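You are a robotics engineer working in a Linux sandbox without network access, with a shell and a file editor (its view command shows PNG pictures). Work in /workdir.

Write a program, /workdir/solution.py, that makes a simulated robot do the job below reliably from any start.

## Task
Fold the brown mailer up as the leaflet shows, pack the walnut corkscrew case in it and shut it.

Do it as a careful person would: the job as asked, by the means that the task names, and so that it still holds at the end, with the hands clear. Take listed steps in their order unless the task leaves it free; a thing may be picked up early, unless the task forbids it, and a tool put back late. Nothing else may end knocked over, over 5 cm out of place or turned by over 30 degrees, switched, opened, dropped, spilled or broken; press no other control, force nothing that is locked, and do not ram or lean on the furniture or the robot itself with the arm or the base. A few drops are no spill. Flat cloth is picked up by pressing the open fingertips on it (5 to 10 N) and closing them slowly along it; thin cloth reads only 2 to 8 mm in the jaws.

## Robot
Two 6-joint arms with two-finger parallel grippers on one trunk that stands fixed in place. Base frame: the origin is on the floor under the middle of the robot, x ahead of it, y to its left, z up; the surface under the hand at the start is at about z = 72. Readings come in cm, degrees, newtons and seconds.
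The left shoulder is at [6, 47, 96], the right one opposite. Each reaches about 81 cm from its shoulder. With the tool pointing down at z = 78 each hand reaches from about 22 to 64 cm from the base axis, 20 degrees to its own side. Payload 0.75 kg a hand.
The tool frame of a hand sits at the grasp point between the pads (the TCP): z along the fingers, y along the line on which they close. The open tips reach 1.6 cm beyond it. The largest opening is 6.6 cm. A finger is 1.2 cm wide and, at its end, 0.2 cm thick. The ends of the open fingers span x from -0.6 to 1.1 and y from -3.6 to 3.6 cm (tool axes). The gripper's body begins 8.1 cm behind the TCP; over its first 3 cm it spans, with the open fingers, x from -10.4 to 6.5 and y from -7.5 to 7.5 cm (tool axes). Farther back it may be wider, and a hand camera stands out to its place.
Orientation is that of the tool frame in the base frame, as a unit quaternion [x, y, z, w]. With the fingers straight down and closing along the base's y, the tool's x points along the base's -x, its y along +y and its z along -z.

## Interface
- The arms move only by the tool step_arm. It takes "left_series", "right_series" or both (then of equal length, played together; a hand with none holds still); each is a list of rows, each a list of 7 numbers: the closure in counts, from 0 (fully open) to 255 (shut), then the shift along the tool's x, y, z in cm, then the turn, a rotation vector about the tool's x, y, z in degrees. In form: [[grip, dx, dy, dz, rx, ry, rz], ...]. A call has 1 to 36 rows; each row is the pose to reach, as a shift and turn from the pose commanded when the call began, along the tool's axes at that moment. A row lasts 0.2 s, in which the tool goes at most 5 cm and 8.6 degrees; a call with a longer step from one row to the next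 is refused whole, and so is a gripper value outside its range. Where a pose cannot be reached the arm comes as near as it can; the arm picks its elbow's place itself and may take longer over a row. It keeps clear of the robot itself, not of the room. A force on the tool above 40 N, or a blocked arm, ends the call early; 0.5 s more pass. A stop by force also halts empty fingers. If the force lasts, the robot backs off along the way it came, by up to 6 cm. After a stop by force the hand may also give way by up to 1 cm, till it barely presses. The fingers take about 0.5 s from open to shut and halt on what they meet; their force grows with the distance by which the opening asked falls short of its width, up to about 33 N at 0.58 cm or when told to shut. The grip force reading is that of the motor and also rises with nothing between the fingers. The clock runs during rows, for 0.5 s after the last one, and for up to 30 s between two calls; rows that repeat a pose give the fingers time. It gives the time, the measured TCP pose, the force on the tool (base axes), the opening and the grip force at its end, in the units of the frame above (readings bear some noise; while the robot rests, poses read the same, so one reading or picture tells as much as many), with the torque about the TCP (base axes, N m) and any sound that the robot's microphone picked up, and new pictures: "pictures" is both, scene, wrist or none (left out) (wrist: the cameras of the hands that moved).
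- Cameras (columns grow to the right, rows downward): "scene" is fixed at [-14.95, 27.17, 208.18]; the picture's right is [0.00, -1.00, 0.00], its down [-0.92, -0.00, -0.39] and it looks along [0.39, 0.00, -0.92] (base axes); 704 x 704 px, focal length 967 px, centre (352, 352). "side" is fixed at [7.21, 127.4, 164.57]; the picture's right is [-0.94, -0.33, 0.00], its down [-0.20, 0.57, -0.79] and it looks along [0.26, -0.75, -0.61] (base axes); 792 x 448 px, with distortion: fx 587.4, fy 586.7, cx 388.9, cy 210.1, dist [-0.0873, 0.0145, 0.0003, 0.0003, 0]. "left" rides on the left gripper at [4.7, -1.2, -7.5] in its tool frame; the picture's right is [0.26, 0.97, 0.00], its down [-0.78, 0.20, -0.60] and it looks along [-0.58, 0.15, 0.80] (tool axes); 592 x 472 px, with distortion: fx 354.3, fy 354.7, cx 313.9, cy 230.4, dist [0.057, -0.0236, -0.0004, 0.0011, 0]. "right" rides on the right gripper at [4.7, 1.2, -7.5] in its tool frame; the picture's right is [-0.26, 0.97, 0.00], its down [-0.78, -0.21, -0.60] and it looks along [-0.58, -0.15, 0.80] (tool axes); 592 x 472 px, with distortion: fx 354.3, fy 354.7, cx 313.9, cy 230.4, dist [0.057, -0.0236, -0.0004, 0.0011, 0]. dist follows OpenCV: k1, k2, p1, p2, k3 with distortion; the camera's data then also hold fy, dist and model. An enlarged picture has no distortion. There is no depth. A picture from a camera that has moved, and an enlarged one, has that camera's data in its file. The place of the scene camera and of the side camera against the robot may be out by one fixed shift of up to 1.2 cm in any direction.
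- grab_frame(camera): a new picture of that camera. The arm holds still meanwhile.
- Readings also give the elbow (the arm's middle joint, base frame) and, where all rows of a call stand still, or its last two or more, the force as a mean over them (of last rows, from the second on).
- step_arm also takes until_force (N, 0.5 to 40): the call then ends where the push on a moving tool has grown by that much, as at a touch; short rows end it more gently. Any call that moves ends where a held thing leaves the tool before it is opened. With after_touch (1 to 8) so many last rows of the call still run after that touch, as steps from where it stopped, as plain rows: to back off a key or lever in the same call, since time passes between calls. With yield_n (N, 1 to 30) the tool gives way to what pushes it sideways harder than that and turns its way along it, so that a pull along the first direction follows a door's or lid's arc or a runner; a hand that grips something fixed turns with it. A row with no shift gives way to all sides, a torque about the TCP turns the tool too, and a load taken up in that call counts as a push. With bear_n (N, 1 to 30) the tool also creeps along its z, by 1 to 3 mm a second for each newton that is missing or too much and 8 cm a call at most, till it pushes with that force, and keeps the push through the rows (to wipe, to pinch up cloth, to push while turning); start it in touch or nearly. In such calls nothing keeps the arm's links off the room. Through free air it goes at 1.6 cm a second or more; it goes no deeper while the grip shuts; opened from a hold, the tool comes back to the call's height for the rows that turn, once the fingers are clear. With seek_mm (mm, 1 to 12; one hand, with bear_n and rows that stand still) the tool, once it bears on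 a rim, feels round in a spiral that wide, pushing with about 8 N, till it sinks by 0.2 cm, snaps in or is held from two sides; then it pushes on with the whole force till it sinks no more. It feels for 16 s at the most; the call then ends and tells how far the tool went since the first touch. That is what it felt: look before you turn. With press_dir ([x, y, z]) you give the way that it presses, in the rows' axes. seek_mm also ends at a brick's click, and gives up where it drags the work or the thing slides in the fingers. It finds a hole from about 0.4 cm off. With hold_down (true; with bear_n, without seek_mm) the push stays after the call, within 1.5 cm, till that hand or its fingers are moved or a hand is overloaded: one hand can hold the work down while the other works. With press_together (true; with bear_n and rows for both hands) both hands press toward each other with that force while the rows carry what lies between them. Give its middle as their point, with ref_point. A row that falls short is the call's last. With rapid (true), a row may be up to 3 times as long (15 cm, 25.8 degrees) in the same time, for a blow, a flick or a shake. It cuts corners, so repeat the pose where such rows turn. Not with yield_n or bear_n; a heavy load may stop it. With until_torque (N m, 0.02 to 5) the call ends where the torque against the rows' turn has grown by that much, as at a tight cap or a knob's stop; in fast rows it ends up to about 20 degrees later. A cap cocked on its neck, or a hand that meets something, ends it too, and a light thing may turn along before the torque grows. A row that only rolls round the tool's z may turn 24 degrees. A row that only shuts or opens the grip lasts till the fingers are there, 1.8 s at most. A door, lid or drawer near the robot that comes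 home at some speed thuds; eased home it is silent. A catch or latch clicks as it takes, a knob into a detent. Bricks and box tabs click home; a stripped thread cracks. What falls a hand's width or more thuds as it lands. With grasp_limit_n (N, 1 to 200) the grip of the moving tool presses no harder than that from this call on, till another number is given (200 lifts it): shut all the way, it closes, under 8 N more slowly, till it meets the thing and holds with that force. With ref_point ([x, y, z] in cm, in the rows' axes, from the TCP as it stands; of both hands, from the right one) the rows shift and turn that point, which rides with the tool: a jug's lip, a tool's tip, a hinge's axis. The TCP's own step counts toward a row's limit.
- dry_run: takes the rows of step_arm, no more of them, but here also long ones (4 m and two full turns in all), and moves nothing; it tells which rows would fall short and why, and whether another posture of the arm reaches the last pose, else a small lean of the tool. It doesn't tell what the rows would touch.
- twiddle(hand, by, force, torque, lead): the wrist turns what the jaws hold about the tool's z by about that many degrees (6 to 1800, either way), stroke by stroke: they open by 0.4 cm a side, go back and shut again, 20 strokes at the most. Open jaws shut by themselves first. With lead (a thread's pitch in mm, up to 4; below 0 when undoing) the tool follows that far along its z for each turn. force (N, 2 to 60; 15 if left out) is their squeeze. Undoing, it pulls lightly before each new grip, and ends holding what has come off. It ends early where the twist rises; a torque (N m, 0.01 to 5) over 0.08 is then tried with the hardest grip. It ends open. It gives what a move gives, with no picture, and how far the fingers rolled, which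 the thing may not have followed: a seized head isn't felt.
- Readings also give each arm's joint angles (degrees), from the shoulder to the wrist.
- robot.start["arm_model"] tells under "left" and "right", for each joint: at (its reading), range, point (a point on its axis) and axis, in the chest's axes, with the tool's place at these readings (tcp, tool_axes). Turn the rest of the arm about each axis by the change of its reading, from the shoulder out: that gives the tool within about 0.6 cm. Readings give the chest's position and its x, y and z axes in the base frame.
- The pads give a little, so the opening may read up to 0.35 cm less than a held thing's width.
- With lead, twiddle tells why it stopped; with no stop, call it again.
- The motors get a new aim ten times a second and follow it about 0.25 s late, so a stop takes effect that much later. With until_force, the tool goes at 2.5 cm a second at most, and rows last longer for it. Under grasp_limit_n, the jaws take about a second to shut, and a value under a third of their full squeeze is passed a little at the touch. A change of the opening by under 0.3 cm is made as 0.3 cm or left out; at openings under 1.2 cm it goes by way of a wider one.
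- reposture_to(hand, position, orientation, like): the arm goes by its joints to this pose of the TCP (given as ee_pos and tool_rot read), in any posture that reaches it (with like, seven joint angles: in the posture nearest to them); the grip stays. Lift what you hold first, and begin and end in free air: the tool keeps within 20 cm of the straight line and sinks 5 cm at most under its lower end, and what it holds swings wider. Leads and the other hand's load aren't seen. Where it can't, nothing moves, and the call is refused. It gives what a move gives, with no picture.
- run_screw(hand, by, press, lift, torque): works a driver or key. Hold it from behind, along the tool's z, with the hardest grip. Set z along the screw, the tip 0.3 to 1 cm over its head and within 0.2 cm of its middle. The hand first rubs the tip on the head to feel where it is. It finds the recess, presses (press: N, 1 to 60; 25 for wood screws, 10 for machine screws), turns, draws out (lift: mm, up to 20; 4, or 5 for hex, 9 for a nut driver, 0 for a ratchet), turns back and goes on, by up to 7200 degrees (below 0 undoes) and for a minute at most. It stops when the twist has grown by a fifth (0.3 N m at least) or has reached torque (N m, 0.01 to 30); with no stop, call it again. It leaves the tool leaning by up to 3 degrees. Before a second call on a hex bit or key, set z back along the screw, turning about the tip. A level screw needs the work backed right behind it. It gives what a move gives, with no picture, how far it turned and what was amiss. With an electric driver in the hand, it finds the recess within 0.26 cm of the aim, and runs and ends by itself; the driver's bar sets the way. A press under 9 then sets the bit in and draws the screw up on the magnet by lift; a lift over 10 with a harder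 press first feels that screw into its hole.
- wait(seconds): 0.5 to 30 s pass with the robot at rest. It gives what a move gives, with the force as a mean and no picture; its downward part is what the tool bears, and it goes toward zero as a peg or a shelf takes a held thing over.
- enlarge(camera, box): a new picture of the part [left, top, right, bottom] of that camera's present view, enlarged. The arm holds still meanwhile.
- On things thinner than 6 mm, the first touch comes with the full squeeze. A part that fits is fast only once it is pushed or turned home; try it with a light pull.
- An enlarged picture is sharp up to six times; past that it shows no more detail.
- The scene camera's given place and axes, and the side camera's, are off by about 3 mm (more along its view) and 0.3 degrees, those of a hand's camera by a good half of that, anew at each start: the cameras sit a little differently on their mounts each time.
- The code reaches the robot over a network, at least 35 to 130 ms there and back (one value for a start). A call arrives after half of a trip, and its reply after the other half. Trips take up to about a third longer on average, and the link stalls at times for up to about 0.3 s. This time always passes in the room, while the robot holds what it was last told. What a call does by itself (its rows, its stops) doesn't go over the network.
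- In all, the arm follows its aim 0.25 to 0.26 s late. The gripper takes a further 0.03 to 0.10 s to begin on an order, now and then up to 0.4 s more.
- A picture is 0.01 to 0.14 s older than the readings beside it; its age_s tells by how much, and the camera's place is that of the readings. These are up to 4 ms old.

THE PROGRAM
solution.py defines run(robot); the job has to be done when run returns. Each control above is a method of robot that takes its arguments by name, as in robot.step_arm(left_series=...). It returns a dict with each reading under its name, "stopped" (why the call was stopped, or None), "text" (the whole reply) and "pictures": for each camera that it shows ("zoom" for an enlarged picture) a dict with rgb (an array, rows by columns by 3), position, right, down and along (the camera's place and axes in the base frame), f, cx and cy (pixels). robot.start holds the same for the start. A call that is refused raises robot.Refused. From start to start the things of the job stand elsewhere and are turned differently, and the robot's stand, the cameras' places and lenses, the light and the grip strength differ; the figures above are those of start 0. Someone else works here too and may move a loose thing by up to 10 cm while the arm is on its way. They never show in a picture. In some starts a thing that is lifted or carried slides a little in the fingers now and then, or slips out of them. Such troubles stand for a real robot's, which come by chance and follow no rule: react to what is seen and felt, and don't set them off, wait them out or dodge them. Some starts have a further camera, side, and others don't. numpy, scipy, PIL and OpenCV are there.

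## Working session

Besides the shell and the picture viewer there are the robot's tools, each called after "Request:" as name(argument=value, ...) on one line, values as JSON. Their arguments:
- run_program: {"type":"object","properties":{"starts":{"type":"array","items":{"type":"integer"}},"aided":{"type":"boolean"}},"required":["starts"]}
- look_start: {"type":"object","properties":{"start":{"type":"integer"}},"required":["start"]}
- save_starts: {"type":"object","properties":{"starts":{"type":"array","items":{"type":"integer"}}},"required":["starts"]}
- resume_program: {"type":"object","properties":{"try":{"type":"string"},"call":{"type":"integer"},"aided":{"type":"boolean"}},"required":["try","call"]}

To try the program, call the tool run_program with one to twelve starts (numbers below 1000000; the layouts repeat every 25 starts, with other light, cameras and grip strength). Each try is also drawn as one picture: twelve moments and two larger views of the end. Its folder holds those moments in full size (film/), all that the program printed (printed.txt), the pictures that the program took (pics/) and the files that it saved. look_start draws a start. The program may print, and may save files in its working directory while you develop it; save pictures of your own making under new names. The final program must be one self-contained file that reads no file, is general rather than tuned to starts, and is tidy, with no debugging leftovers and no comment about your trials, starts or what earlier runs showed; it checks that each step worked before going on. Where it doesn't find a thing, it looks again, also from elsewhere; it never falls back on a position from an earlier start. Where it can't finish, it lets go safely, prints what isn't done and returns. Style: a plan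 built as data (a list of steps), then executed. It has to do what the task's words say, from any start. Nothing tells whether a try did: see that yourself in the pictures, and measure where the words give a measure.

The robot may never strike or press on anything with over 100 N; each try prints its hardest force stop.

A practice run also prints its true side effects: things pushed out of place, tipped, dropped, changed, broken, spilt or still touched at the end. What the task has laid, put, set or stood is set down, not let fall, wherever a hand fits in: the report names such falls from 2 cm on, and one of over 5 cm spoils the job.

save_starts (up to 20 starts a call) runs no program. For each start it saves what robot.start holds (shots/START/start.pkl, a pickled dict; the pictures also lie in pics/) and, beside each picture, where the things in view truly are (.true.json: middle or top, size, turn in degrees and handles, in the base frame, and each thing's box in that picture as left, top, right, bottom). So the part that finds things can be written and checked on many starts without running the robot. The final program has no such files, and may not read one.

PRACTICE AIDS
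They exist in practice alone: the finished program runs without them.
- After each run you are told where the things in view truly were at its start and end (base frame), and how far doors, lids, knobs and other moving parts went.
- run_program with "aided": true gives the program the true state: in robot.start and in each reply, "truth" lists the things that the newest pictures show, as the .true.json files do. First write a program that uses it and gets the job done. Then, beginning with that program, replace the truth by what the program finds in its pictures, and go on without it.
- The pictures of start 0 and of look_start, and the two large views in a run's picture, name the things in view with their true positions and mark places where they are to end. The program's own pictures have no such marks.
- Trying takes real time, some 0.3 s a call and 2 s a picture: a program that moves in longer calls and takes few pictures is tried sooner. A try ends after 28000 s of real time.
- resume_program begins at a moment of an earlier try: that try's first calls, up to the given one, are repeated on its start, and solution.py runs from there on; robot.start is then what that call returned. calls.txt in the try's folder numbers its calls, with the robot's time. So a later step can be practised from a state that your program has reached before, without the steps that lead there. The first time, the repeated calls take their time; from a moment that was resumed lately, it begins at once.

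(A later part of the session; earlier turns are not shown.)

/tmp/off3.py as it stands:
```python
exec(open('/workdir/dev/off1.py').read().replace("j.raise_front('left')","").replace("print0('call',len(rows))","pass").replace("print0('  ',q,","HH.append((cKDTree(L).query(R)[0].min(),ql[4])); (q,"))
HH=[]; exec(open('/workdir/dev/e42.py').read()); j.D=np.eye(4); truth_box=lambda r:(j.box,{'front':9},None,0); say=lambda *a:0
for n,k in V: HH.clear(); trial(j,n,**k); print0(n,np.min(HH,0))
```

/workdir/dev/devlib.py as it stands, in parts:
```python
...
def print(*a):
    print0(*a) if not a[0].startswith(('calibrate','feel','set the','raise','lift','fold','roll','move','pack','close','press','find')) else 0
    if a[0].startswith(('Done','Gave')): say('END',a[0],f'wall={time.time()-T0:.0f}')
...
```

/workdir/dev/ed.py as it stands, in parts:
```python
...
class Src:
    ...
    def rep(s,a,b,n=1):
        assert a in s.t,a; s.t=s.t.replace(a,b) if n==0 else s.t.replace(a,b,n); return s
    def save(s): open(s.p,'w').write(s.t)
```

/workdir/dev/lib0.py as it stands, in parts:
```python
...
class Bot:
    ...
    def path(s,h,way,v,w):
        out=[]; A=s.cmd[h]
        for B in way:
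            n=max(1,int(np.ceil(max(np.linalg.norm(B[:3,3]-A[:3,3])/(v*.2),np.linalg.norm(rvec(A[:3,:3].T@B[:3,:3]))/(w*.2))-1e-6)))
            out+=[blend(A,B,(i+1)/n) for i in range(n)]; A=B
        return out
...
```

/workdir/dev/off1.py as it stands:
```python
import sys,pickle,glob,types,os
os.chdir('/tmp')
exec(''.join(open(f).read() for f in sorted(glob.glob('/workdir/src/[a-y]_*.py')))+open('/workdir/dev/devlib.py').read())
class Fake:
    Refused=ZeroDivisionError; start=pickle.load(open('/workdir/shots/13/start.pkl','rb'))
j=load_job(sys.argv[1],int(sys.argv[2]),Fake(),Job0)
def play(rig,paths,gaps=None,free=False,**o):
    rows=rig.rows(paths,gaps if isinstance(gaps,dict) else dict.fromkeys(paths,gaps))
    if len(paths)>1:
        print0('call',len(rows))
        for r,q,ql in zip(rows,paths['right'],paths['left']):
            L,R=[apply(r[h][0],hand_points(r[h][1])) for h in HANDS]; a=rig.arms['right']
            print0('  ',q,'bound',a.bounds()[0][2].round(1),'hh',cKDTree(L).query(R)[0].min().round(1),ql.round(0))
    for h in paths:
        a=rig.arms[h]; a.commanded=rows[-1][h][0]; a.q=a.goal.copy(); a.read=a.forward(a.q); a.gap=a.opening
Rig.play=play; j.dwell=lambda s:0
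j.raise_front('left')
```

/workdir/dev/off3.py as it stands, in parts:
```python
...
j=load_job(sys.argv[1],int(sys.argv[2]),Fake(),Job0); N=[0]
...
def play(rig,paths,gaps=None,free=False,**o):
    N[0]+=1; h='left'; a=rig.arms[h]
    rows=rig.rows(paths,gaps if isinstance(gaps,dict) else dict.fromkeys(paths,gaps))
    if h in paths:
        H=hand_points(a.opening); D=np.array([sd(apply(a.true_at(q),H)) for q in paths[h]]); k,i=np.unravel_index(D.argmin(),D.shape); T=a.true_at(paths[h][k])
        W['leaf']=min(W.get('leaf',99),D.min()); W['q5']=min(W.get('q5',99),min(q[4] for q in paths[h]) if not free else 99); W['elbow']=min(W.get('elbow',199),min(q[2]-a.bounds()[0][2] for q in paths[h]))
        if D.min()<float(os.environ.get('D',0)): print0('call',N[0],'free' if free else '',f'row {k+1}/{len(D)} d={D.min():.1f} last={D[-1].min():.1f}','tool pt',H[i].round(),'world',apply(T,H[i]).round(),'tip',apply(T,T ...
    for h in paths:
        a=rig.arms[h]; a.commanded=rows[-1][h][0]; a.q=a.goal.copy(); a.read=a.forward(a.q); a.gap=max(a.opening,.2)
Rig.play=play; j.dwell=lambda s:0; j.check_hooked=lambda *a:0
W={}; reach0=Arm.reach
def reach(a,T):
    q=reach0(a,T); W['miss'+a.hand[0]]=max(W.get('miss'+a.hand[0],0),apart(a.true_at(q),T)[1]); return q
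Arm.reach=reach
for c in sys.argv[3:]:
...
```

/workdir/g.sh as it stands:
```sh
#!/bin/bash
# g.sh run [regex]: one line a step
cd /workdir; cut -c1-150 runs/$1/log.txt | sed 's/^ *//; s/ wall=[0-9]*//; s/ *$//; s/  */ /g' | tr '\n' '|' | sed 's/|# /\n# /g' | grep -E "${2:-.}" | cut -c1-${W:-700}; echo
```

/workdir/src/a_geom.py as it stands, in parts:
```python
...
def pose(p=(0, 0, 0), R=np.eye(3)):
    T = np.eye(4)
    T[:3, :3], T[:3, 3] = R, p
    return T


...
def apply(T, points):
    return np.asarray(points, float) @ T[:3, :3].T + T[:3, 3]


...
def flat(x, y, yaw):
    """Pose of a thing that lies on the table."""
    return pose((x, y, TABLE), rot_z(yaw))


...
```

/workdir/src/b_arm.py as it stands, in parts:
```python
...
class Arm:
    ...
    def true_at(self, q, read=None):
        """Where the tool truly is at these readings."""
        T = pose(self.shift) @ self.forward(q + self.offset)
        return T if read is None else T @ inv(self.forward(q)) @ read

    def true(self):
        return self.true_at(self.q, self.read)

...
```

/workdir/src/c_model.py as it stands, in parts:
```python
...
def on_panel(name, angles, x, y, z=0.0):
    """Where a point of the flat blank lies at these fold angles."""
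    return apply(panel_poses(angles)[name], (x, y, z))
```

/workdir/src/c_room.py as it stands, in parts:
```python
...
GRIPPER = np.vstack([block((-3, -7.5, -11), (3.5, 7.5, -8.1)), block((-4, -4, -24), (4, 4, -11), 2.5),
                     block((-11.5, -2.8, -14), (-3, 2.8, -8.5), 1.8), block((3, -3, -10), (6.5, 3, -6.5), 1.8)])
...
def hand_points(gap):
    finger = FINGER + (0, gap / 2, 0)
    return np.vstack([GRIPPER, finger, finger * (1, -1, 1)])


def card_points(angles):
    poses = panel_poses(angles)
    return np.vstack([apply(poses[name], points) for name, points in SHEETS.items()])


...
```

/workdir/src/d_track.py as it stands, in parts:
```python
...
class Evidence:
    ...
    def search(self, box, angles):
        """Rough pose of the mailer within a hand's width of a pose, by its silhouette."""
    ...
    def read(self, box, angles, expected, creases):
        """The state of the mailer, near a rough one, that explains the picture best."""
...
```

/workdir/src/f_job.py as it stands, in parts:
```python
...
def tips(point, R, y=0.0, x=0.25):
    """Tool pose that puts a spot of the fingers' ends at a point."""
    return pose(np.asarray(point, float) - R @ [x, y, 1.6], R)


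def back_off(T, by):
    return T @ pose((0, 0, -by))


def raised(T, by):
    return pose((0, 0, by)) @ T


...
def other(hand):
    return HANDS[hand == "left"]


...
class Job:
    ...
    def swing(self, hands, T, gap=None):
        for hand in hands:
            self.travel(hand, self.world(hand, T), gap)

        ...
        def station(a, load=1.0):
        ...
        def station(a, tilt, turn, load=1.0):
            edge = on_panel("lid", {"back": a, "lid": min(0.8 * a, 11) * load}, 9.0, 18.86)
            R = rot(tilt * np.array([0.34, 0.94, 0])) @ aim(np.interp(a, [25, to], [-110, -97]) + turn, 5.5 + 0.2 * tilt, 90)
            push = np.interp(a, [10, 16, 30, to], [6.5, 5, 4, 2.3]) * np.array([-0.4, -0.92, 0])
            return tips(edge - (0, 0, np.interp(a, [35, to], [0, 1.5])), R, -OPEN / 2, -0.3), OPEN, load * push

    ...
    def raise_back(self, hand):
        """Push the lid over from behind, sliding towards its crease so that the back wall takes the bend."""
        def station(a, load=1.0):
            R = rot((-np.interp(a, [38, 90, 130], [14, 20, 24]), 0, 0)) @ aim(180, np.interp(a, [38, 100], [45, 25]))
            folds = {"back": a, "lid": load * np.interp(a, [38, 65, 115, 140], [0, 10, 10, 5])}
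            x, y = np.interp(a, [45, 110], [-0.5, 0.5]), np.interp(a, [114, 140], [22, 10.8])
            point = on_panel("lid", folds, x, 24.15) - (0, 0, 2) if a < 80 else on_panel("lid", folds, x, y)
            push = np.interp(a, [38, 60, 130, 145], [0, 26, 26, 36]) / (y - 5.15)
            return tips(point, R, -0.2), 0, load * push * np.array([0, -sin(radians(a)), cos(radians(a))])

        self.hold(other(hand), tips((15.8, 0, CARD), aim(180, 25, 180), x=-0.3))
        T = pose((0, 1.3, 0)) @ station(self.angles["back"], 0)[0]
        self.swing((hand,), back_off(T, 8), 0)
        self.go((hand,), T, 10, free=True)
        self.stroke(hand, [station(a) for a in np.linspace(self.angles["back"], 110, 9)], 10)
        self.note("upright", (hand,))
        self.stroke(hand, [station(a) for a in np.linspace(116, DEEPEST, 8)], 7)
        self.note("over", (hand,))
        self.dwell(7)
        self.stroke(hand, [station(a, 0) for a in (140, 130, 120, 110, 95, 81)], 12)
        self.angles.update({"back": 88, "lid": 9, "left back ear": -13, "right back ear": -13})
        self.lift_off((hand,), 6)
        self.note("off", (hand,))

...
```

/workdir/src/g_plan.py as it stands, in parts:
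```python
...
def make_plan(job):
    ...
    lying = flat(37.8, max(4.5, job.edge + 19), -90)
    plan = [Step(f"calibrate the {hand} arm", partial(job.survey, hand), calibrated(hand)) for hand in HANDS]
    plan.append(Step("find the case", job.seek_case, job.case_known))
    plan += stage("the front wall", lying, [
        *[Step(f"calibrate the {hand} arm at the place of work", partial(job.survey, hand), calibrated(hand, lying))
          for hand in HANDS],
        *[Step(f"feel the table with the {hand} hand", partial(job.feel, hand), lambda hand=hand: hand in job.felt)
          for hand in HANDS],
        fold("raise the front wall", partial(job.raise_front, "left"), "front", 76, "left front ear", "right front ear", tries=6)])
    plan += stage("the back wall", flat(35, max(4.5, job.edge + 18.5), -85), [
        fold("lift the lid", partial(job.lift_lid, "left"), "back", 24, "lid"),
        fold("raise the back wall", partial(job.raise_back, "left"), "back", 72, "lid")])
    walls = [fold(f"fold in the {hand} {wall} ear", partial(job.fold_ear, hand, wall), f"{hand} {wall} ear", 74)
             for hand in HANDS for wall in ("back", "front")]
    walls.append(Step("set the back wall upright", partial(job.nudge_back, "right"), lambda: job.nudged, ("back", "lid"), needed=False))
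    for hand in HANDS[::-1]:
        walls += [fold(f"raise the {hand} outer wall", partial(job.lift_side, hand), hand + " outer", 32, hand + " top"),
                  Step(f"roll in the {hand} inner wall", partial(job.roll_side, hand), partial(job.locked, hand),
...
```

```bash
cd /workdir && cat dev/ed.py && python3 - <<'E'
import sys; sys.path.insert(0,'dev')
s=open('src/f_job.py').read()
s=s.replace("x, y = np.interp(a, [45, 110], [-0.5, 0.5])","x, y = np.interp(a, [45, 110], [2, 0.5])")
s=s.replace("""        T = pose((0, 1.3, 0)) @ station(self.angles["back"], 0)[0]
        self.swing((hand,), back_off(T, 8), 0)""","""        T = pose((0, 1.3, 0)) @ station(self.angles["back"], 0)[0]
        self.swing((hand,), raised(T, 5), 0)""")
open('src/f_job.py','w').write(s)
E
python3 dev/off3.py 083_start72 178 $(for p in 35,4.5,-85 35,2,-85 34,2,-85 34,1,-86 34,2,-88 33.5,1.5,-87; do echo "at($p);j.angles['back']=38;j.raise_back('left')"; done); python3 dev/off3.py 083_start72 155 $(for p in 35,4.5,-85 35,2,-85 34,2,-85 34,1,-86 34,2,-88 33.5,1.5,-87; do echo "at($p);j.angles['back']=0;j.lift_lid('left')"; done)
```

```text
import re
class Src:
    def __init__(s,p): s.p=p; s.t=open(p).read()
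    def put(s,name,text,indent='    '):
        m=re.search(r'\n'+indent+r'(@staticmethod\n'+indent+r')?def '+name+r'\(.*?(?=\n\n'+indent+r'(@staticmethod|def )|\n\n\n|\n*\Z)',s.t,re.S); assert m,name
        s.t=s.t[:m.start()]+('\n'+text.strip('\n') if text else '')+s.t[m.end():]
        s.t=s.t.replace('\n\n\n    def','\n\n    def'); return s
    def rep(s,a,b,n=1):
        assert a in s.t,a; s.t=s.t.replace(a,b) if n==0 else s.t.replace(a,b,n); return s
    def save(s): open(s.p,'w').write(s.t)
call 4 free row 11/11 d=-1.1 last=-1.1 tool pt [  4.   8. -11.] world [64. 20. 91.] tip [56.  8. 87.]
call 5 free row 1/3 d=-1.1 last=-1.1 tool pt [  4.   8. -11.] world [64. 20. 90.] tip [56.  8. 85.]
call 6  row 1/17 d=-1.0 last=19.7 tool pt [  4.   8. -11.] world [63. 20. 86.] tip [55.  8. 82.]
>> at(35,4.5,-85);j.angles['back']=38;j.raise_back('left') missr=0.0 missl=0.0 leaf=-1.1 q5=57.9 elbow=8.9
call 5 free row 3/3 d=-0.1 last=-0.1 tool pt [  4.   4. -13.] world [61. 19. 88.] tip [56.  6. 82.]
>> at(35,2,-85);j.angles['back']=38;j.raise_back('left') missr=0.0 missl=0.2 leaf=-0.1 q5=59.1 elbow=0.0
>> at(34,2,-85);j.angles['back']=38;j.raise_back('left') missr=0.0 missl=0.0 leaf=0.8 q5=57.6 elbow=7.7
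>> at(34,1,-86);j.angles['back']=38;j.raise_back('left') missr=0.0 missl=0.3 leaf=1.1 q5=59.0 elbow=0.0
>> at(34,2,-88);j.angles['back']=38;j.raise_back('left') missr=0.0 missl=1.6 leaf=0.8 q5=60.1 elbow=0.0
>> at(33.5,1.5,-87);j.angles['back']=38;j.raise_back('left') missr=0.0 missl=0.0 leaf=1.2 q5=58.9 elbow=0.9
call 5 free row 4/4 d=-0.9 last=-0.9 tool pt [ 4.  8. -8.] world [58. 20. 82.] tip [50. 15. 73.]
call 6  row 3/19 d=-1.1 last=2.3 tool pt [ 4.  8. -8.] world [58. 20. 81.] tip [50. 16. 72.]
>> at(35,4.5,-85);j.angles['back']=0;j.lift_lid('left') missr=0.0 missl=0.0 leaf=-1.1 q5=45.8 elbow=18.9
>> at(35,2,-85);j.angles['back']=0;j.lift_lid('left') missr=0.0 missl=0.0 leaf=1.3 q5=45.7 elbow=9.6
>> at(34,2,-85);j.angles['back']=0;j.lift_lid('left') missr=0.0 missl=0.0 leaf=1.3 q5=44.3 elbow=15.2
>> at(34,1,-86);j.angles['back']=0;j.lift_lid('left') missr=0.0 missl=0.0 leaf=2.7 q5=45.5 elbow=8.6
>> at(34,2,-88);j.angles['back']=0;j.lift_lid('left') missr=0.0 missl=0.0 leaf=2.4 q5=47.6 elbow=8.1
>> at(33.5,1.5,-87);j.angles['back']=0;j.lift_lid('left') missr=0.0 missl=0.0 leaf=2.7 q5=45.8 elbow=11.4
```

```bash
cd /workdir && sed -i 's/x, y = np.interp(a, \[45, 110\], \[2, 0.5\]), /x, y = 0.8, /' src/f_job.py && for h in 192 186; do sed -i "s/R = aim(np.interp(b, \[0, 80, 155\], \[[0-9]*, 168, 154\]), 53, 90)/R = aim(np.interp(b, [0, 80, 155], [$h, 168, 154]), 53, 90)/" src/f_job.py; echo heading $h; D=1 python3 dev/off3.py 083_start72 213 $(for p in 38,2.5,-89 34.5,2,-86 34,2,-86 ; do echo "at($p);j.angles['left\x20back\x20ear']=-13;j.fold_ear('left','back')"; done); done;  python3 dev/off3.py 083_start72 178 $(for p in 34.5,2,-86 34,2,-86 34,2.5,-86; do echo "at($p);j.angles['back']=38;j.raise_back('left')"; done); python3 dev/off3.py 083_start72 155 $(for p in 34.5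,2,-86 34,2,-86; do echo "at($p);j.angles['back']=0;j.lift_lid('left')"; done)
```

```text
heading 192
call 5 free row 10/10 d=-3.6 last=-3.6 tool pt [-12.   3.  -8.] world [61. 27. 82.] tip [48. 19. 78.]
call 6 free row 3/4 d=-4.2 last=-4.1 tool pt [-12.   3. -10.] world [61. 24. 80.] tip [47. 15. 75.]
call 7  row 1/17 d=-3.5 last=6.6 tool pt [-12.   3. -11.] world [60. 23. 80.] tip [46. 14. 74.]
>> at(38,2.5,-89);j.angles['left\x20back\x20ear']=-13;j.fold_ear('left','back') missr=0.0 missl=0.0 leaf=-4.2 q5=31.7 elbow=52.5
call 5 free row 11/11 d=0.6 last=0.6 tool pt [-12.   3.  -8.] world [56. 27. 82.] tip [43. 19. 78.]
call 6 free row 4/4 d=-0.8 last=-0.8 tool pt [-12.   3.  -8.] world [56. 22. 78.] tip [43. 14. 74.]
call 7  row 1/17 d=-0.0 last=10.5 tool pt [-12.   3.  -8.] world [55. 22. 78.] tip [42. 14. 74.]
>> at(34.5,2,-86);j.angles['left\x20back\x20ear']=-13;j.fold_ear('left','back') missr=0.0 missl=0.0 leaf=-0.8 q5=33.7 elbow=66.3
call 6 free row 4/4 d=-0.3 last=-0.3 tool pt [-12.   3.  -8.] world [55. 22. 78.] tip [42. 14. 74.]
call 7  row 1/17 d=0.5 last=11.0 tool pt [-12.   3.  -8.] world [54. 22. 78.] tip [41. 14. 74.]
>> at(34,2,-86);j.angles['left\x20back\x20ear']=-13;j.fold_ear('left','back') missr=0.0 missl=0.0 leaf=-0.3 q5=34.2 elbow=67.6
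heading 186
call 5 free row 10/10 d=-2.4 last=-2.4 tool pt [-12.   3.  -8.] world [60. 28. 82.] tip [47. 19. 78.]
call 6 free row 4/4 d=-3.7 last=-3.7 tool pt [-12.   3. -10.] world [59. 24. 79.] tip [47. 14. 74.]
call 7  row 1/17 d=-3.2 last=6.6 tool pt [-12.   3.  -8.] world [59. 23. 78.] tip [46. 14. 74.]
>> at(38,2.5,-89);j.angles['left\x20back\x20ear']=-13;j.fold_ear('left','back') missr=0.0 missl=0.0 leaf=-3.7 q5=31.7 elbow=58.0
call 6 free row 4/4 d=0.1 last=0.1 tool pt [-12.   3.  -8.] world [55. 23. 78.] tip [43. 14. 74.]
call 7  row 1/17 d=0.8 last=10.5 tool pt [-12.   3.  -8.] world [54. 23. 78.] tip [42. 14. 74.]
>> at(34.5,2,-86);j.angles['left\x20back\x20ear']=-13;j.fold_ear('left','back') missr=0.0 missl=0.0 leaf=0.1 q5=33.7 elbow=71.0
call 6 free row 4/4 d=0.5 last=0.5 tool pt [-12.   3.  -8.] world [54. 23. 78.] tip [42. 14. 74.]
>> at(34,2,-86);j.angles['left\x20back\x20ear']=-13;j.fold_ear('left','back') missr=0.0 missl=0.0 leaf=0.5 q5=34.2 elbow=72.2
>> at(34.5,2,-86);j.angles['back']=38;j.raise_back('left') missr=0.0 missl=1.9 leaf=1.0 q5=59.0 elbow=0.0
>> at(34,2,-86);j.angles['back']=38;j.raise_back('left') missr=0.0 missl=0.7 leaf=1.1 q5=58.3 elbow=0.0
>> at(34,2.5,-86);j.angles['back']=38;j.raise_back('left') missr=0.0 missl=0.1 leaf=1.0 q5=58.0 elbow=0.0
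>> at(34.5,2,-86);j.angles['back']=0;j.lift_lid('left') missr=0.0 missl=0.0 leaf=1.7 q5=46.1 elbow=10.1
>> at(34,2,-86);j.angles['back']=0;j.lift_lid('left') missr=0.0 missl=0.0 leaf=1.7 q5=45.4 elbow=13.0
```

```bash
cd /workdir && python3 - <<'E'
s=open('dev/off3.py').read()
s=s.replace("    for h in paths:\n        a=rig.arms[h]; a.commanded","""    for h in paths:
        a=rig.arms[h]; o=rig.arms[other(h)]; H=hand_points(a.opening); O=cKDTree(apply(o.true(),hand_points(o.gap))); C=cKDTree(apply(j.box,card_points(j.angles)))
        for q in paths[h]:
            P=apply(a.true_at(q),H); B=P[:len(GRIPPER)]
            for k,v in (('hh',O.query(P)[0].min()),('plat',np.hypot(np.maximum(P[:,0]-14,0),np.maximum(P[:,2]-87,0)).min()),('card',C.query(B)[0].min()),('table',B[:,2].min()-72),('q6'+h[0],175-abs(q[5]))): W[k]=min(W.get(k,999),v)
    for h in paths:
        a=rig.arms[h]; a.commanded""")
open('dev/off3.py','w').write(s)
s=open('src/f_job.py').read()
s=s.replace("""[186, 168, 154]), 53, 90)
                return tips(on_panel(name, folds, 12.0, 7.3), R, 0, np.interp(b, [0, 60, 120], [1.0, 0.6, -0.3])), 0, push""","""[HD, 168, 154]), 53, RL(b))
                return tips(on_panel(name, folds, 12.0, 7.3), R, 0, np.interp(b, [0, 60, 120], [1.0, 0.6, -0.3])), 0, push""")
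open('src/f_job.py','w').write(s)
E
for hand in left right; do for c in "HD=192;RL=lambda\ b:90" "HD=192;RL=lambda\ b:-90" "HD=184;RL=lambda\ b:-90" "HD=186;RL=lambda\ b:np.interp(b,[0,60],[30,90])" "HD=186;RL=lambda\ b:np.interp(b,[0,60],[0,90])"; do python3 dev/off3.py 083_start72 213 "${c//\\/};at(38,2.5,-89);j.angles['$hand back ear']=-13;j.fold_ear('$hand','back')" "at(34,2,-86);j.angles['$hand back ear']=-13;j.fold_ear('$hand','back')" | sed "s/j.angles.*back')//"; done; done
```

```text
call 5 free row 10/10 d=-3.6 last=-3.6 tool pt [-12.   3.  -8.] world [61. 27. 82.] tip [48. 19. 78.]
call 6 free row 3/4 d=-4.2 last=-4.1 tool pt [-12.   3. -10.] world [61. 24. 80.] tip [47. 15. 75.]
call 7  row 1/17 d=-3.5 last=6.6 tool pt [-12.   3. -11.] world [60. 23. 80.] tip [46. 14. 74.]
>> HD=192;RL=lambda b:90;at(38,2.5,-89); missr=0.0 hh=9.6 plat=10.6 card=0.1 table=1.9 q6r=62.7 missl=0.0 leaf=-4.2 q5=31.7 elbow=52.5 q6l=106.0
call 6 free row 4/4 d=-0.3 last=-0.3 tool pt [-12.   3.  -8.] world [55. 22. 78.] tip [42. 14. 74.]
>> at(34,2,-86); missr=0.0 hh=9.6 plat=7.1 card=0.2 table=1.9 q6r=54.5 missl=0.0 leaf=-0.3 q5=34.2 elbow=67.6 q6l=95.0
>> HD=192;RL=lambda b:-90;at(38,2.5,-89); missr=0.0 hh=10.3 plat=9.6 card=0.2 table=1.9 q6r=62.7 missl=0.0 leaf=0.9 q5=31.6 elbow=58.6 q6l=33.8
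>> at(34,2,-86); missr=0.0 hh=10.3 plat=4.3 card=0.2 table=1.9 q6r=54.5 missl=0.0 leaf=5.3 q5=34.1 elbow=72.7 q6l=41.6
>> HD=184;RL=lambda b:-90;at(38,2.5,-89); missr=0.0 hh=10.3 plat=9.6 card=0.2 table=1.9 q6r=62.7 missl=0.0 leaf=1.9 q5=31.6 elbow=65.2 q6l=36.5
>> at(34,2,-86); missr=0.0 hh=10.3 plat=4.3 card=0.2 table=1.9 q6r=54.5 missl=0.0 leaf=6.2 q5=34.1 elbow=78.3 q6l=45.5
>> HD=186;RL=lambda b:np.interp(b,[0,60],[30,90]);at(38,2.5,-89); missr=0.0 hh=9.6 plat=10.6 card=0.1 table=1.7 q6r=62.7 missl=0.0 leaf=0.5 q5=31.7 elbow=59.4 q6l=71.4
>> at(34,2,-86); missr=0.0 hh=9.6 plat=7.1 card=0.2 table=1.7 q6r=54.5 missl=0.0 leaf=4.9 q5=34.2 elbow=73.3 q6l=61.7
>> HD=186;RL=lambda b:np.interp(b,[0,60],[0,90]);at(38,2.5,-89); missr=0.0 hh=9.6 plat=10.6 card=0.1 table=1.7 q6r=62.7 missl=0.0 leaf=0.5 q5=31.7 elbow=60.8 q6l=40.7
>> at(34,2,-86); missr=0.0 hh=9.6 plat=7.1 card=0.2 table=1.7 q6r=54.5 missl=0.0 leaf=4.9 q5=34.2 elbow=74.5 q6l=31.0
>> HD=192;RL=lambda b:90;at(38,2.5,-89); missl=0.0 leaf=13.4 q5=28.1 elbow=79.3 hh=9.6 plat=10.4 card=0.2 table=1.9 q6l=46.9 missr=0.0 q6r=115.2
>> at(34,2,-86); missl=0.0 leaf=17.6 q5=24.0 elbow=79.3 hh=9.6 plat=5.7 card=0.2 table=1.9 q6l=36.3 missr=0.0 q6r=110.3
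>> HD=192;RL=lambda b:-90;at(38,2.5,-89); missl=0.0 leaf=13.4 q5=28.1 elbow=79.3 hh=10.3 plat=10.4 card=0.2 table=1.9 q6l=46.9 missr=0.0 q6r=24.4
>> at(34,2,-86); missl=0.0 leaf=17.6 q5=24.0 elbow=79.3 hh=10.3 plat=5.7 card=0.2 table=1.9 q6l=36.3 missr=0.0 q6r=28.5
>> HD=184;RL=lambda b:-90;at(38,2.5,-89); missl=0.0 leaf=13.4 q5=28.1 elbow=79.3 hh=10.3 plat=10.4 card=0.2 table=1.9 q6l=46.9 missr=0.0 q6r=27.2
>> at(34,2,-86); missl=0.0 leaf=17.6 q5=24.0 elbow=79.3 hh=10.3 plat=5.7 card=0.2 table=1.9 q6l=36.3 missr=0.0 q6r=31.4
>> HD=186;RL=lambda b:np.interp(b,[0,60],[30,90]);at(38,2.5,-89); missl=0.0 leaf=13.4 q5=28.1 elbow=79.3 hh=9.6 plat=10.4 card=0.2 table=1.7 q6l=46.9 missr=0.0 q6r=81.9
>> at(34,2,-86); missl=0.0 leaf=17.6 q5=24.0 elbow=79.3 hh=9.6 plat=5.7 card=0.2 table=1.7 q6l=36.3 missr=0.0 q6r=76.9
>> HD=186;RL=lambda b:np.interp(b,[0,60],[0,90]);at(38,2.5,-89); missl=0.0 leaf=13.4 q5=28.1 elbow=79.3 hh=9.6 plat=10.4 card=0.2 table=1.7 q6l=46.9 missr=0.0 q6r=51.2
>> at(34,2,-86); missl=0.0 leaf=17.6 q5=24.0 elbow=79.3 hh=9.6 plat=5.7 card=0.2 table=1.7 q6l=36.3 missr=0.0 q6r=46.2
```

```bash
cd /workdir && sed -i "s/('card',C.query(B)\[0\].min())/('card'+h[0],C.query(B)[0].min())/" dev/off3.py && for hand in left; do for c in "HD=192;RL=lambda\ b:90" "HD=188;RL=lambda\ b:-90" "HD=186;RL=lambda\ b:np.interp(b,[0,60],[30,90])"; do python3 dev/off3.py 083_start72 213 $(for B in 77 83 90; do echo "${c//\\ /\\x20}" >/dev/null; done) "${c//\\/};j.angles.update(back=77,lid=8);at(38,2.5,-89);j.angles['$hand back ear']=-13;j.fold_ear('$hand','back')" "j.angles.update(back=90,lid=12);j.angles['$hand back ear']=-13;j.fold_ear('$hand','back')" | sed "s/j.angles.*back')//" | grep '>>'; done; done
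```

```text
>> HD=192;RL=lambda b:90; missr=0.0 hh=9.6 plat=10.6 cardr=1.3 table=1.4 q6r=62.7 missl=0.0 leaf=-4.6 q5=31.7 elbow=51.4 cardl=0.4 q6l=106.0
>>  missr=0.0 hh=9.6 plat=10.6 cardr=0.9 table=2.0 q6r=62.7 missl=0.0 leaf=-4.0 q5=31.7 elbow=53.0 cardl=0.2 q6l=106.0
>> HD=188;RL=lambda b:-90; missr=0.0 hh=10.3 plat=9.6 cardr=1.3 table=1.4 q6r=62.7 missl=0.0 leaf=0.9 q5=31.6 elbow=60.9 cardl=0.4 q6l=35.2
>>  missr=0.0 hh=10.3 plat=9.6 cardr=0.9 table=2.0 q6r=62.7 missl=0.0 leaf=1.6 q5=31.6 elbow=62.4 cardl=0.1 q6l=35.0
>> HD=186;RL=lambda b:np.interp(b,[0,60],[30,90]); missr=0.0 hh=9.6 plat=10.6 cardr=1.3 table=1.4 q6r=62.7 missl=0.0 leaf=0.2 q5=31.7 elbow=58.4 cardl=0.4 q6l=72.0
>>  missr=0.0 hh=9.6 plat=10.6 cardr=0.9 table=1.7 q6r=62.7 missl=0.0 leaf=0.7 q5=31.7 elbow=59.9 cardl=0.2 q6l=71.2
```

```bash
cd /workdir && python3 - <<'E'
import sys; sys.path.insert(0,'dev')
from ed import Src
Src('src/f_job.py').rep("""[HD, 168, 154]), 53, RL(b))
                return tips(on_panel(name, folds, 12.0, 7.3), R, 0, np.interp(b, [0, 60, 120], [1.0, 0.6, -0.3])), 0, push""","""[188, 168, 154]), 53, -90)
                return tips(on_panel(name, folds, 12.0, 7.3), R, 0, np.interp(b, [0, 60, 120], [-0.5, -0.1, 0.8])), 0, push""").save()
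Src('src/g_plan.py').rep("flat(35, max(4.5, job.edge + 18.5), -85)","flat(34.3, max(2.3, job.edge + 18.5), -86)").rep('"right front ear", tries=6)','"right front ear", tries=10)').save()
E
W=900 ./g.sh 083_start30 | head -24; head -c 1500 runs/083_start30/calls.txt
```

```text
=> @27.0,12.1 -83 case@43.3,-10.8 38
# calibrate the left arm t=4 call=4|=> @27.0,12.1 -83|=> @27.0,12.1 -83
# calibrate the right arm t=21 call=20|=> @27.0,12.1 -83|=> @27.0,12.1 -83
# move the case out of the way of the front wall t=39 call=36|band 23.75 [-0.09 -0.04]|took R(0.2 0.2 0.0) g4.7 F9 @26.6,11.9 -83|set R(-0.2 0.2 0.5) g6.6 F9 @26.6,11.9 -83|=> @27.0,12.1 -83
# set the mailer square for the front wall t=57 call=50|TXT stopped in row 8 (left hand): the force on the tool passed its limit at 40 N (the readings are from after the stop); the commanded pose is n|FAIL <run_path>.Failed: stopped in row 8 (left hand): the force on the tool passed its limit at 40 N (the readings are from after the stop); the co|=> @26.9,12.0 -82
# set the mailer square for the front wall t=81 call=63|TXT stopped in row 7 (left hand): the force on the tool passed its limit at 40 N (the readings are from after the stop); the commanded pose is n|FAIL <run_path>.Failed: stopped in row 7 (left hand): the force on the tool passed its limit at 40 N (the readings are from after the stop); the co|=> @27.5,11.4 -82
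# set the mailer square for the front wall t=104 call=76|TXT stopped in row 6 (left hand): the force on the tool passed its limit at 40 N (the readings are from after the stop); the commanded pose is n|FAIL <run_path>.Failed: stopped in row 6 (left hand): the force on the tool passed its limit at 40 N (the readings are from after the stop); the co|=> @27.4,11.2 -82
# set the mailer square for the front wall t=128 call=89|TXT stopped in row 6 (left hand): the force on the tool passed its limit at 40 N (the readings are from after the stop); the commanded pose is n|FAIL <run_path>.Failed: stopped in row 6 (left hand): the force on the tool passed its limit at 40 N (the readings are from after the stop); the co|=> @27.6,11.2 -82
# set the mailer square for the front wall t=151 call=102|TXT stopped in row 7 (left hand): the force on the tool passed its limit at 40 N (the readings are from after the stop); the commanded pose is n|FAIL <run_path>.Failed: stopped in row 7 (left hand): the force on the tool passed its limit at 40 N (the readings are from after the stop); the co|=> @27.9,10.7 -82
# set the mailer square for the front wall t=174 call=115|TXT stopped in row 7 (left hand): the force on the tool passed its limit at 40 N (the readings are from after the stop); the commanded pose is n|FAIL <run_path>.Failed: stopped in row 7 (left hand): the force on the tool passed its limit at 40 N (the readings are from after the stop); the co|=> @28.2,9.9 -82
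# set the mailer square for the front wall t=198 call=128|=> @38.9,3.9 -89
# calibrate the left arm at the place of work t=219 call=138|=> @38.9,3.9 -89|=> @38.9,3.9 -89
# calibrate the right arm at the place of work t=236 call=154|=> @38.9,3.9 -89|=> @38.9,3.9 -89
# feel the table with the left hand t=254 call=170|held L(0.0 0.0 0.2) g6.6 F16 @38.6,3.6 -89|=> @38.9,3.9 -89|=> @38.9,3.9 -89
# feel the table with the right hand t=270 call=180|held R(0.2 0.1 -0.0) g6.6 F15 @38.5,3.8 -89|=> @38.8,3.9 -89|=> @38.8,3.9 -89
# raise the front wall t=287 call=190|held R(0.3 0.2 -0.1) g6.6 F15 @38.5,3.8 -89|lifted L(0.1 0.2 0.1) g6.6 F8 H(0.6 -0.1 -0.1)F18 F=5 @38.5,3.7 -90|rolled L(-0.4 0.5 -0.5) g6.6 F18 H(0.7 -0.0 -0.1)F18 F=8 @38.7,3.8 -91|half L(0.4 0.1 -0.1) g6.0 F10 H(0.8 0.0 -0.1)F23 F=50 @38.8,3.8 -91|over L(0.2 0.2 0.5) g2.9 F26 H(0.8 0.1 -0.1)F21 F=142 lfe=-12 rfe=-12 @38.8,3.8 -91|dwelt L(0.2 0.4 0.3) g2.9 F16 H(0.8 0.1 -0.1)F20 F=146 lfe=-28 rfe=-28 @38.8,3.8 -91|off H(0.8 0.1 -0.1)F21 F=87 lfe=-12 rfe=-12 @38.8,3.8 -91|=> F=87 lfe=-13 rfe=-13 @39.3,4.0 -92
# set the mailer square for the back wall t=350 call=212|gripped R(-0.1 0.1 0.2) g0.2 F12 @39.2,3.9 -92|=> @35.6,4.5 -85
# lift the lid t=370 call=223|held R(0.1 -0.0 -0.0) g6.6 F16 @35.2,4.3 -85|lifted L(0.0 -0.3 0.0) g6.6 F27 H(0.1 -0.0 -0.0)F21 B=6 lid=5 @35.1,4.3 -85|rolled L(-0.2 -0.2 0.1) g6.6 F21 H(0.1 -0.0 -0.0)F21 B=8 lid=7 @35.1,4.3 -85|past L(-0.1 -0.3 -0.0) g6.6 F19 H(0.1 -0.0 -0.0)F18 B=28 lw=8 lid=13 @35.1,4.3 -85|up L(0.1 -0.1 0.0) g6.6 F18 H(0.1 -0.1 -0.0)F15 B=75 lw=7 lid=10 @35.1,4.3 -85|off H(0.1 -0.1 -0.0)F17 B=38 @35.1,4.2 -85|=> B=38 @35.5,4.4 -85
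# raise the back wall t=426 call=246|held R(0.1 0.0 -0.1) g6.6 F20 B=38 @35.1,4.3 -85|upright L(0.1 -0.0 -0.1) g0.0 F16 H(0.2 0.0 -0.1)F20 B=113 lid=8 @35.1,4.3 -85|over L(0.8 -1.4 1.3) g0.0 F30 H(0.2 0.1 -0.1)F19 B=142 lbe=-10 lid=21 rbe=-10 @35.1,4.3 -85|off H(0.2 0.0 -0.1)F17 B=88 F=83 lbe=-13 lid=9 rbe=-13 @35.0,4.3 -84|=> B=88 lbe=-13 lid=10 rbe=-13 @35.4,4.4 -84 (scene: lid=52)
# set the mailer square for the ears and side walls t=478 call=266|gripped R(-0.1 0.0 -0.0) g0.2 F15 B=86 F=90 rbe=-13 @35.1,4.2 -85|=> @38.0,2.7 -89
# fold in the left back ear t=505 call=281|gripped R(-0.1 0.1 -0.2) g0.2 F13 B=85 rbe=-13 @37.8,2.4 -88|over L(-0.1 0.4 -0.0) g0.0 F12 H(-0.0 0.0 -0.2)F13 B=76 lbe=157 rbe=-13 @37.8,2.3 -88|off H(0.0 -0.0 -0.2)F12 B=76 lbe=94 rbe=-13 @37.7,2.3 -88|=> B=75 lbe=93 @38.2,2.5 -89
# fold in the left front ear t=554 call=300|gripped R(-0.1 0.1 -0.1) g0.2 F11 B=76 rbe=-13 @38.0,2.4 -88|over L(0.1 -0.5 -0.1) g3.7 F9 H(-0.0 0.1 -0.1)F14 B=76 lfe=165 rbe=-13 @38.0,2.3 -88|off H(-0.0 0.1 -0.1)F15 B=76 lfe=98 rbe=-13 @38.0,2.3 -88|=> lfe=95 @38.4,2.4 -88
# fold in the right back ear t=605 call=319|gripped L(0.1 0.1 0.0) g0.2 F14 B=76 rbe=-13 @38.3,2.3 -88|over R(0.2 0.4 0.1) g0.0 F11 H(0.0 0.1 0.0)F15 B=76 rbe=151 @38.3,2.4 -88|off H(-0.0 0.1 -0.0)F14 B=76 rbe=90 @38.2,2.4 -88|=> rbe=90 @38.7,2.5 -88
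# fold in the right front ear t=655 call=338|gripped L(-0.0 0.0 -0.2) g0.2 F12 B=76 rbe=90 @38.4,2.4 -88|over R(-0.3 -0.6 -0.0) g3.7 F10 H(-0.1 -0.0 -0.2)F12 B=76 rbe=90 rfe=163 @38.3,2.5 -88|off H(-0.1 -0.0 -0.2)F13 B=76 rbe=90 rfe=96 @38.3,2.5 -88|=> rfe=96 @38.8,2.6 -88
1 2.6 s step_arm
2 2.8 s grab_frame
3 3.0 s enlarge
4 4.3 s wait
5 5.7 s step_arm
6 5.8 s grab_frame
7 8.3 s step_arm
8 8.4 s grab_frame
9 10.8 s step_arm
10 10.9 s grab_frame
11 13.4 s step_arm
12 13.5 s grab_frame
13 16.2 s step_arm
14 16.3 s grab_frame
15 18.3 s step_arm
16 18.4 s grab_frame
17 18.7 s enlarge
18 19.0 s grab_frame
19 19.3 s enlarge
20 20.6 s wait
21 23.4 s step_arm
22 23.5 s grab_frame
23 25.9 s step_arm
24 26.1 s grab_frame
25 28.6 s step_arm
26 28.7 s grab_frame
27 31.0 s step_arm
28 31.1 s grab_frame
29 33.7 s step_arm
30 33.8 s grab_frame
31 36.9 s step_arm
32 37.1 s grab_frame
33 37.3 s enlarge
34 37.6 s grab_frame
35 37.9 s enlarge
36 39.2 s wait
37 41.8 s step_arm
38 41.9 s grab_frame
39 42.1 s grab_frame
40 43.6 s step_arm
41 44.8 s step_arm
42 45.9 s step_arm
43 47.7 s step_arm
44 49.2 s step_arm
45 51.0 s step_arm
46 52.5 s step_arm
47 55.5 s step_arm
48 55.6 s grab_frame
49 55.9 s enlarge
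50 57.2 s wait
51 59.9 s step_arm
52 62.9 s step_arm
53 64.2 s step_arm
54 66.2 s step_arm
55 69.7 s step_arm
56 72.1 s step_arm
57 74.7 s step_arm
58 77.8 s step_arm
59 78.6 s reposture_to
60 79.5 s reposture_to
61 79.6 s grab_frame
62 79.8 s enlarge
63 81.1 s wait
64 83.8 s step_arm
65 86.9 s step_arm
66 88.1 s step_arm
67 90.0 s step_arm
68 93.1 s step_arm
69 95.5 s step_arm
70 98.1 s step_arm
71 101.2 s step_arm
72 102.0 s reposture_to
73 102.8 s reposture_to
74 103.0 s grab_frame
75 103.3 s enlarge
76 104.5 s wait
77 107.2 s step_arm
78 110.2 s step_arm
79 
```

```bash
cd /workdir && for r in $(ls runs | awk -F_ '$1>=60'); do [ -f runs/$r/log.txt ] && W=2000 ./g.sh $r 'square for the front|^=>' | python3 -c "
import sys,re
L=[l for l in sys.stdin.read().split('\n') if l.strip()]
if len(L)>1: print('$r', re.search(r'@\S+ \S+',L[0]).group(0) if '@' in L[0] else '', [ ('STOP' if 'FAIL' in l else '')+(re.findall(r'@\S+ -?\d+',l) or [''])[-1] for l in L[1:]])
"; done 2>/dev/null | cut -c1-220
```

```text
060_start0 @32.6,7.8 -92 ['@34.9,4.8 -89']
060_start15 @37.2,21.7 -87 ['@36.1,9.0 -84', '@35.1,6.5 -84']
060_start9 @37.6,7.9 12 ['@40.4,6.9 -5', '@41.3,7.0 -17', '@41.5,7.1 -20', '@41.9,7.1 -23', '@41.0,6.4 -31', '@39.0,6.6 -37', '@39.3,6.3 -40', '@39.8,5.8 -41']
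061_start1 @35.9,11.2 -110 ['@35.1,5.8 -96', '@35.3,4.8 -87']
061_start10 @28.2,-6.7 -71 ['@34.9,5.1 -84', '@35.2,5.7 -86']
061_start13 @34.7,7.7 -81 ['@35.7,5.9 -85']
061_start17 @40.1,27.0 -83 ['@36.9,14.4 -75', '@35.6,7.5 -84', '@35.4,6.9 -86']
061_start22 @30.2,14.0 -95 ['@35.0,5.8 -87']
061_start3 @37.5,12.0 -67 ['@35.5,6.2 -82']
061_start6 @36.1,21.1 -90 ['@36.1,8.0 -87']
061_start9 @37.6,7.9 12 ['@37.7,4.5 -19', '@36.4,3.6 -54', 'STOP@37.6,4.4 -56', '@37.4,4.1 -59', '@37.3,4.1 -60', '@37.1,4.0 -63', '@36.8,4.0 -65', '@36.5,4.2 -68']
068_start10 @28.2,-6.7 -71 ['@36.4,6.6 -85']
068_start13 @34.7,7.7 -81 ['@36.6,5.2 -86', '@35.6,5.9 -87', 'STOP@29.6,8.2 -91', '@37.2,5.5 -88', '@36.1,5.9 -86', '@35.7,6.1 -85', '@35.8,5.7 -86', '@36.1,5.8 -85']
068_start19 @33.7,14.2 -107 ['@36.7,5.7 -87', '@36.4,6.1 -86', '@36.4,6.1 -86']
068_start23 @36.8,9.0 -62 ['@35.3,4.5 -85']
068_start3 @37.5,12.0 -67 ['@35.7,5.1 -86', '@36.0,6.6 -85', '@39.6,5.1 -83', '@35.2,7.5 -88', '@32.2,5.1 -87', '@35.7,5.5 -94', 'STOP@35.5,4.0 -118', '@34.2,6.6 -91']
068_start4 @29.2,2.7 -59 ['@36.6,5.2 -84', '@39.8,4.8 -85', '@39.1,6.2 -91', '@44.2,7.8 -49', 'STOP@40.6,4.7 -31', 'STOP@40.3,4.1 -29', 'STOP@39.9,3.9 -30', 'STOP@38.5,2.8 -31']
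068_start7 @32.7,9.1 -78 ['@36.9,4.7 -86', '@35.9,5.7 -86']
068_start9 @37.6,7.9 12 ['@37.4,2.9 -26', '@35.5,3.5 -69', '@36.4,3.9 -82', '@35.4,4.6 -86', '@35.5,4.6 -86', '@35.5,4.5 -87', '@35.6,4.4 -85', '@35.4,4.6 -87']
074_start11 @36.6,15.6 -62 ['@37.6,4.2 -90']
074_start12 @28.3,13.0 -50 ['STOP@28.1,12.2 -52', '@39.2,3.1 -85']
074_start14 @26.0,4.4 -92 ['STOP@25.8,3.9 -92', 'STOP@25.7,3.4 -92', '@39.8,5.1 -89', '@38.1,5.2 -89']
074_start16 @34.7,10.4 -79 ['@38.2,3.5 -91']
074_start20 @32.7,11.6 -111 ['@38.5,2.8 -88']
074_start21 @30.7,8.2 -58 ['@39.1,3.0 -90', '@38.1,3.9 -89']
074_start5 @26.6,11.9 -83 ['STOP@26.3,11.2 -83', 'STOP@26.3,11.0 -82', 'STOP@26.4,10.4 -83', 'STOP@26.4,9.5 -83', 'STOP@26.4,8.7 -83', 'STOP@26.4,8.3 -84', 'STOP@26.4,7.7 -84', 'STOP@26.4,7.1 -84']
074_start8 @38.2,11.8 -90 ['@37.6,5.3 -91']
075_start1 @35.7,11.7 -111 ['@38.0,4.4 -91']
075_start13 @34.3,7.4 -81 ['@38.3,3.8 -88', '']
075_start17 @40.2,26.2 -83 ['@39.8,7.0 -79', '@38.3,5.1 -88']
075_start23 @37.8,9.2 -63 ['@38.1,3.9 -88']
075_start24 @32.1,13.0 -105 ['@38.9,3.9 -88', '@38.0,4.6 -89']
075_start3 @37.7,11.3 -67 ['@37.9,3.6 -90']
075_start5 @26.4,11.9 -83 ['@38.8,3.9 -86', '']
075_start9 @37.9,8.8 12 ['@38.9,3.8 -24', '@37.4,3.6 -63', '@37.9,4.3 -87']
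077_start26 @36.2,11.7 -110 ['@38.3,4.1 -90']
077_start28 @37.6,11.2 -67 ['@37.1,4.1 -86']
077_start30 @27.0,12.1 -83 ['STOP@26.9,11.4 -83', 'STOP@26.7,10.9 -83', 'STOP@26.6,10.4 -83', 'STOP@26.5,9.9 -83', 'STOP@26.5,9.1 -84', '@39.1,4.0 -89', '@38.0,4.5 -90', '@38.4,4.5 -90']
077_start34 @37.3,7.8 12 ['@39.1,3.2 -27', '@37.6,3.9 -67', '@38.7,4.1 -87']
077_start38 @34.9,7.6 -81 ['@38.6,3.7 -88']
077_start42 @40.2,26.6 -83 ['@39.3,7.6 -81', '@38.0,6.0 -90']
077_start48 @36.5,9.5 -63 ['@38.0,3.7 -89', '@38.0,4.4 -89']
083_start30 @27.0,12.1 -83 ['STOP@26.9,12.0 -82', 'STOP@27.5,11.4 -82', 'STOP@27.4,11.2 -82', 'STOP@27.6,11.2 -82', 'STOP@27.9,10.7 -82', 'STOP@28.2,9.9 -82', '@38.9,3.9 -89']
083_start34 @37.3,7.8 12 ['@38.8,3.5 -25', '@37.3,3.7 -66', '@38.5,3.9 -88']
083_start48 @36.5,9.5 -63 ['@37.7,3.7 -89']
083_start49 @31.2,12.7 -105 ['@38.6,4.3 -91']
083_start52 @29.1,1.9 -78 ['@39.0,4.0 -88', '@37.9,4.5 -90', '@38.1,4.6 -91']
083_start61 @36.4,15.8 -62 ['@38.4,3.5 -90']
083_start67 @40.7,27.0 -84 ['@39.2,6.5 -85', '@38.2,6.0 -89']
083_start72 @29.5,13.7 -95 ['@39.0,4.1 -91', '@38.0,4.5 -90']
```

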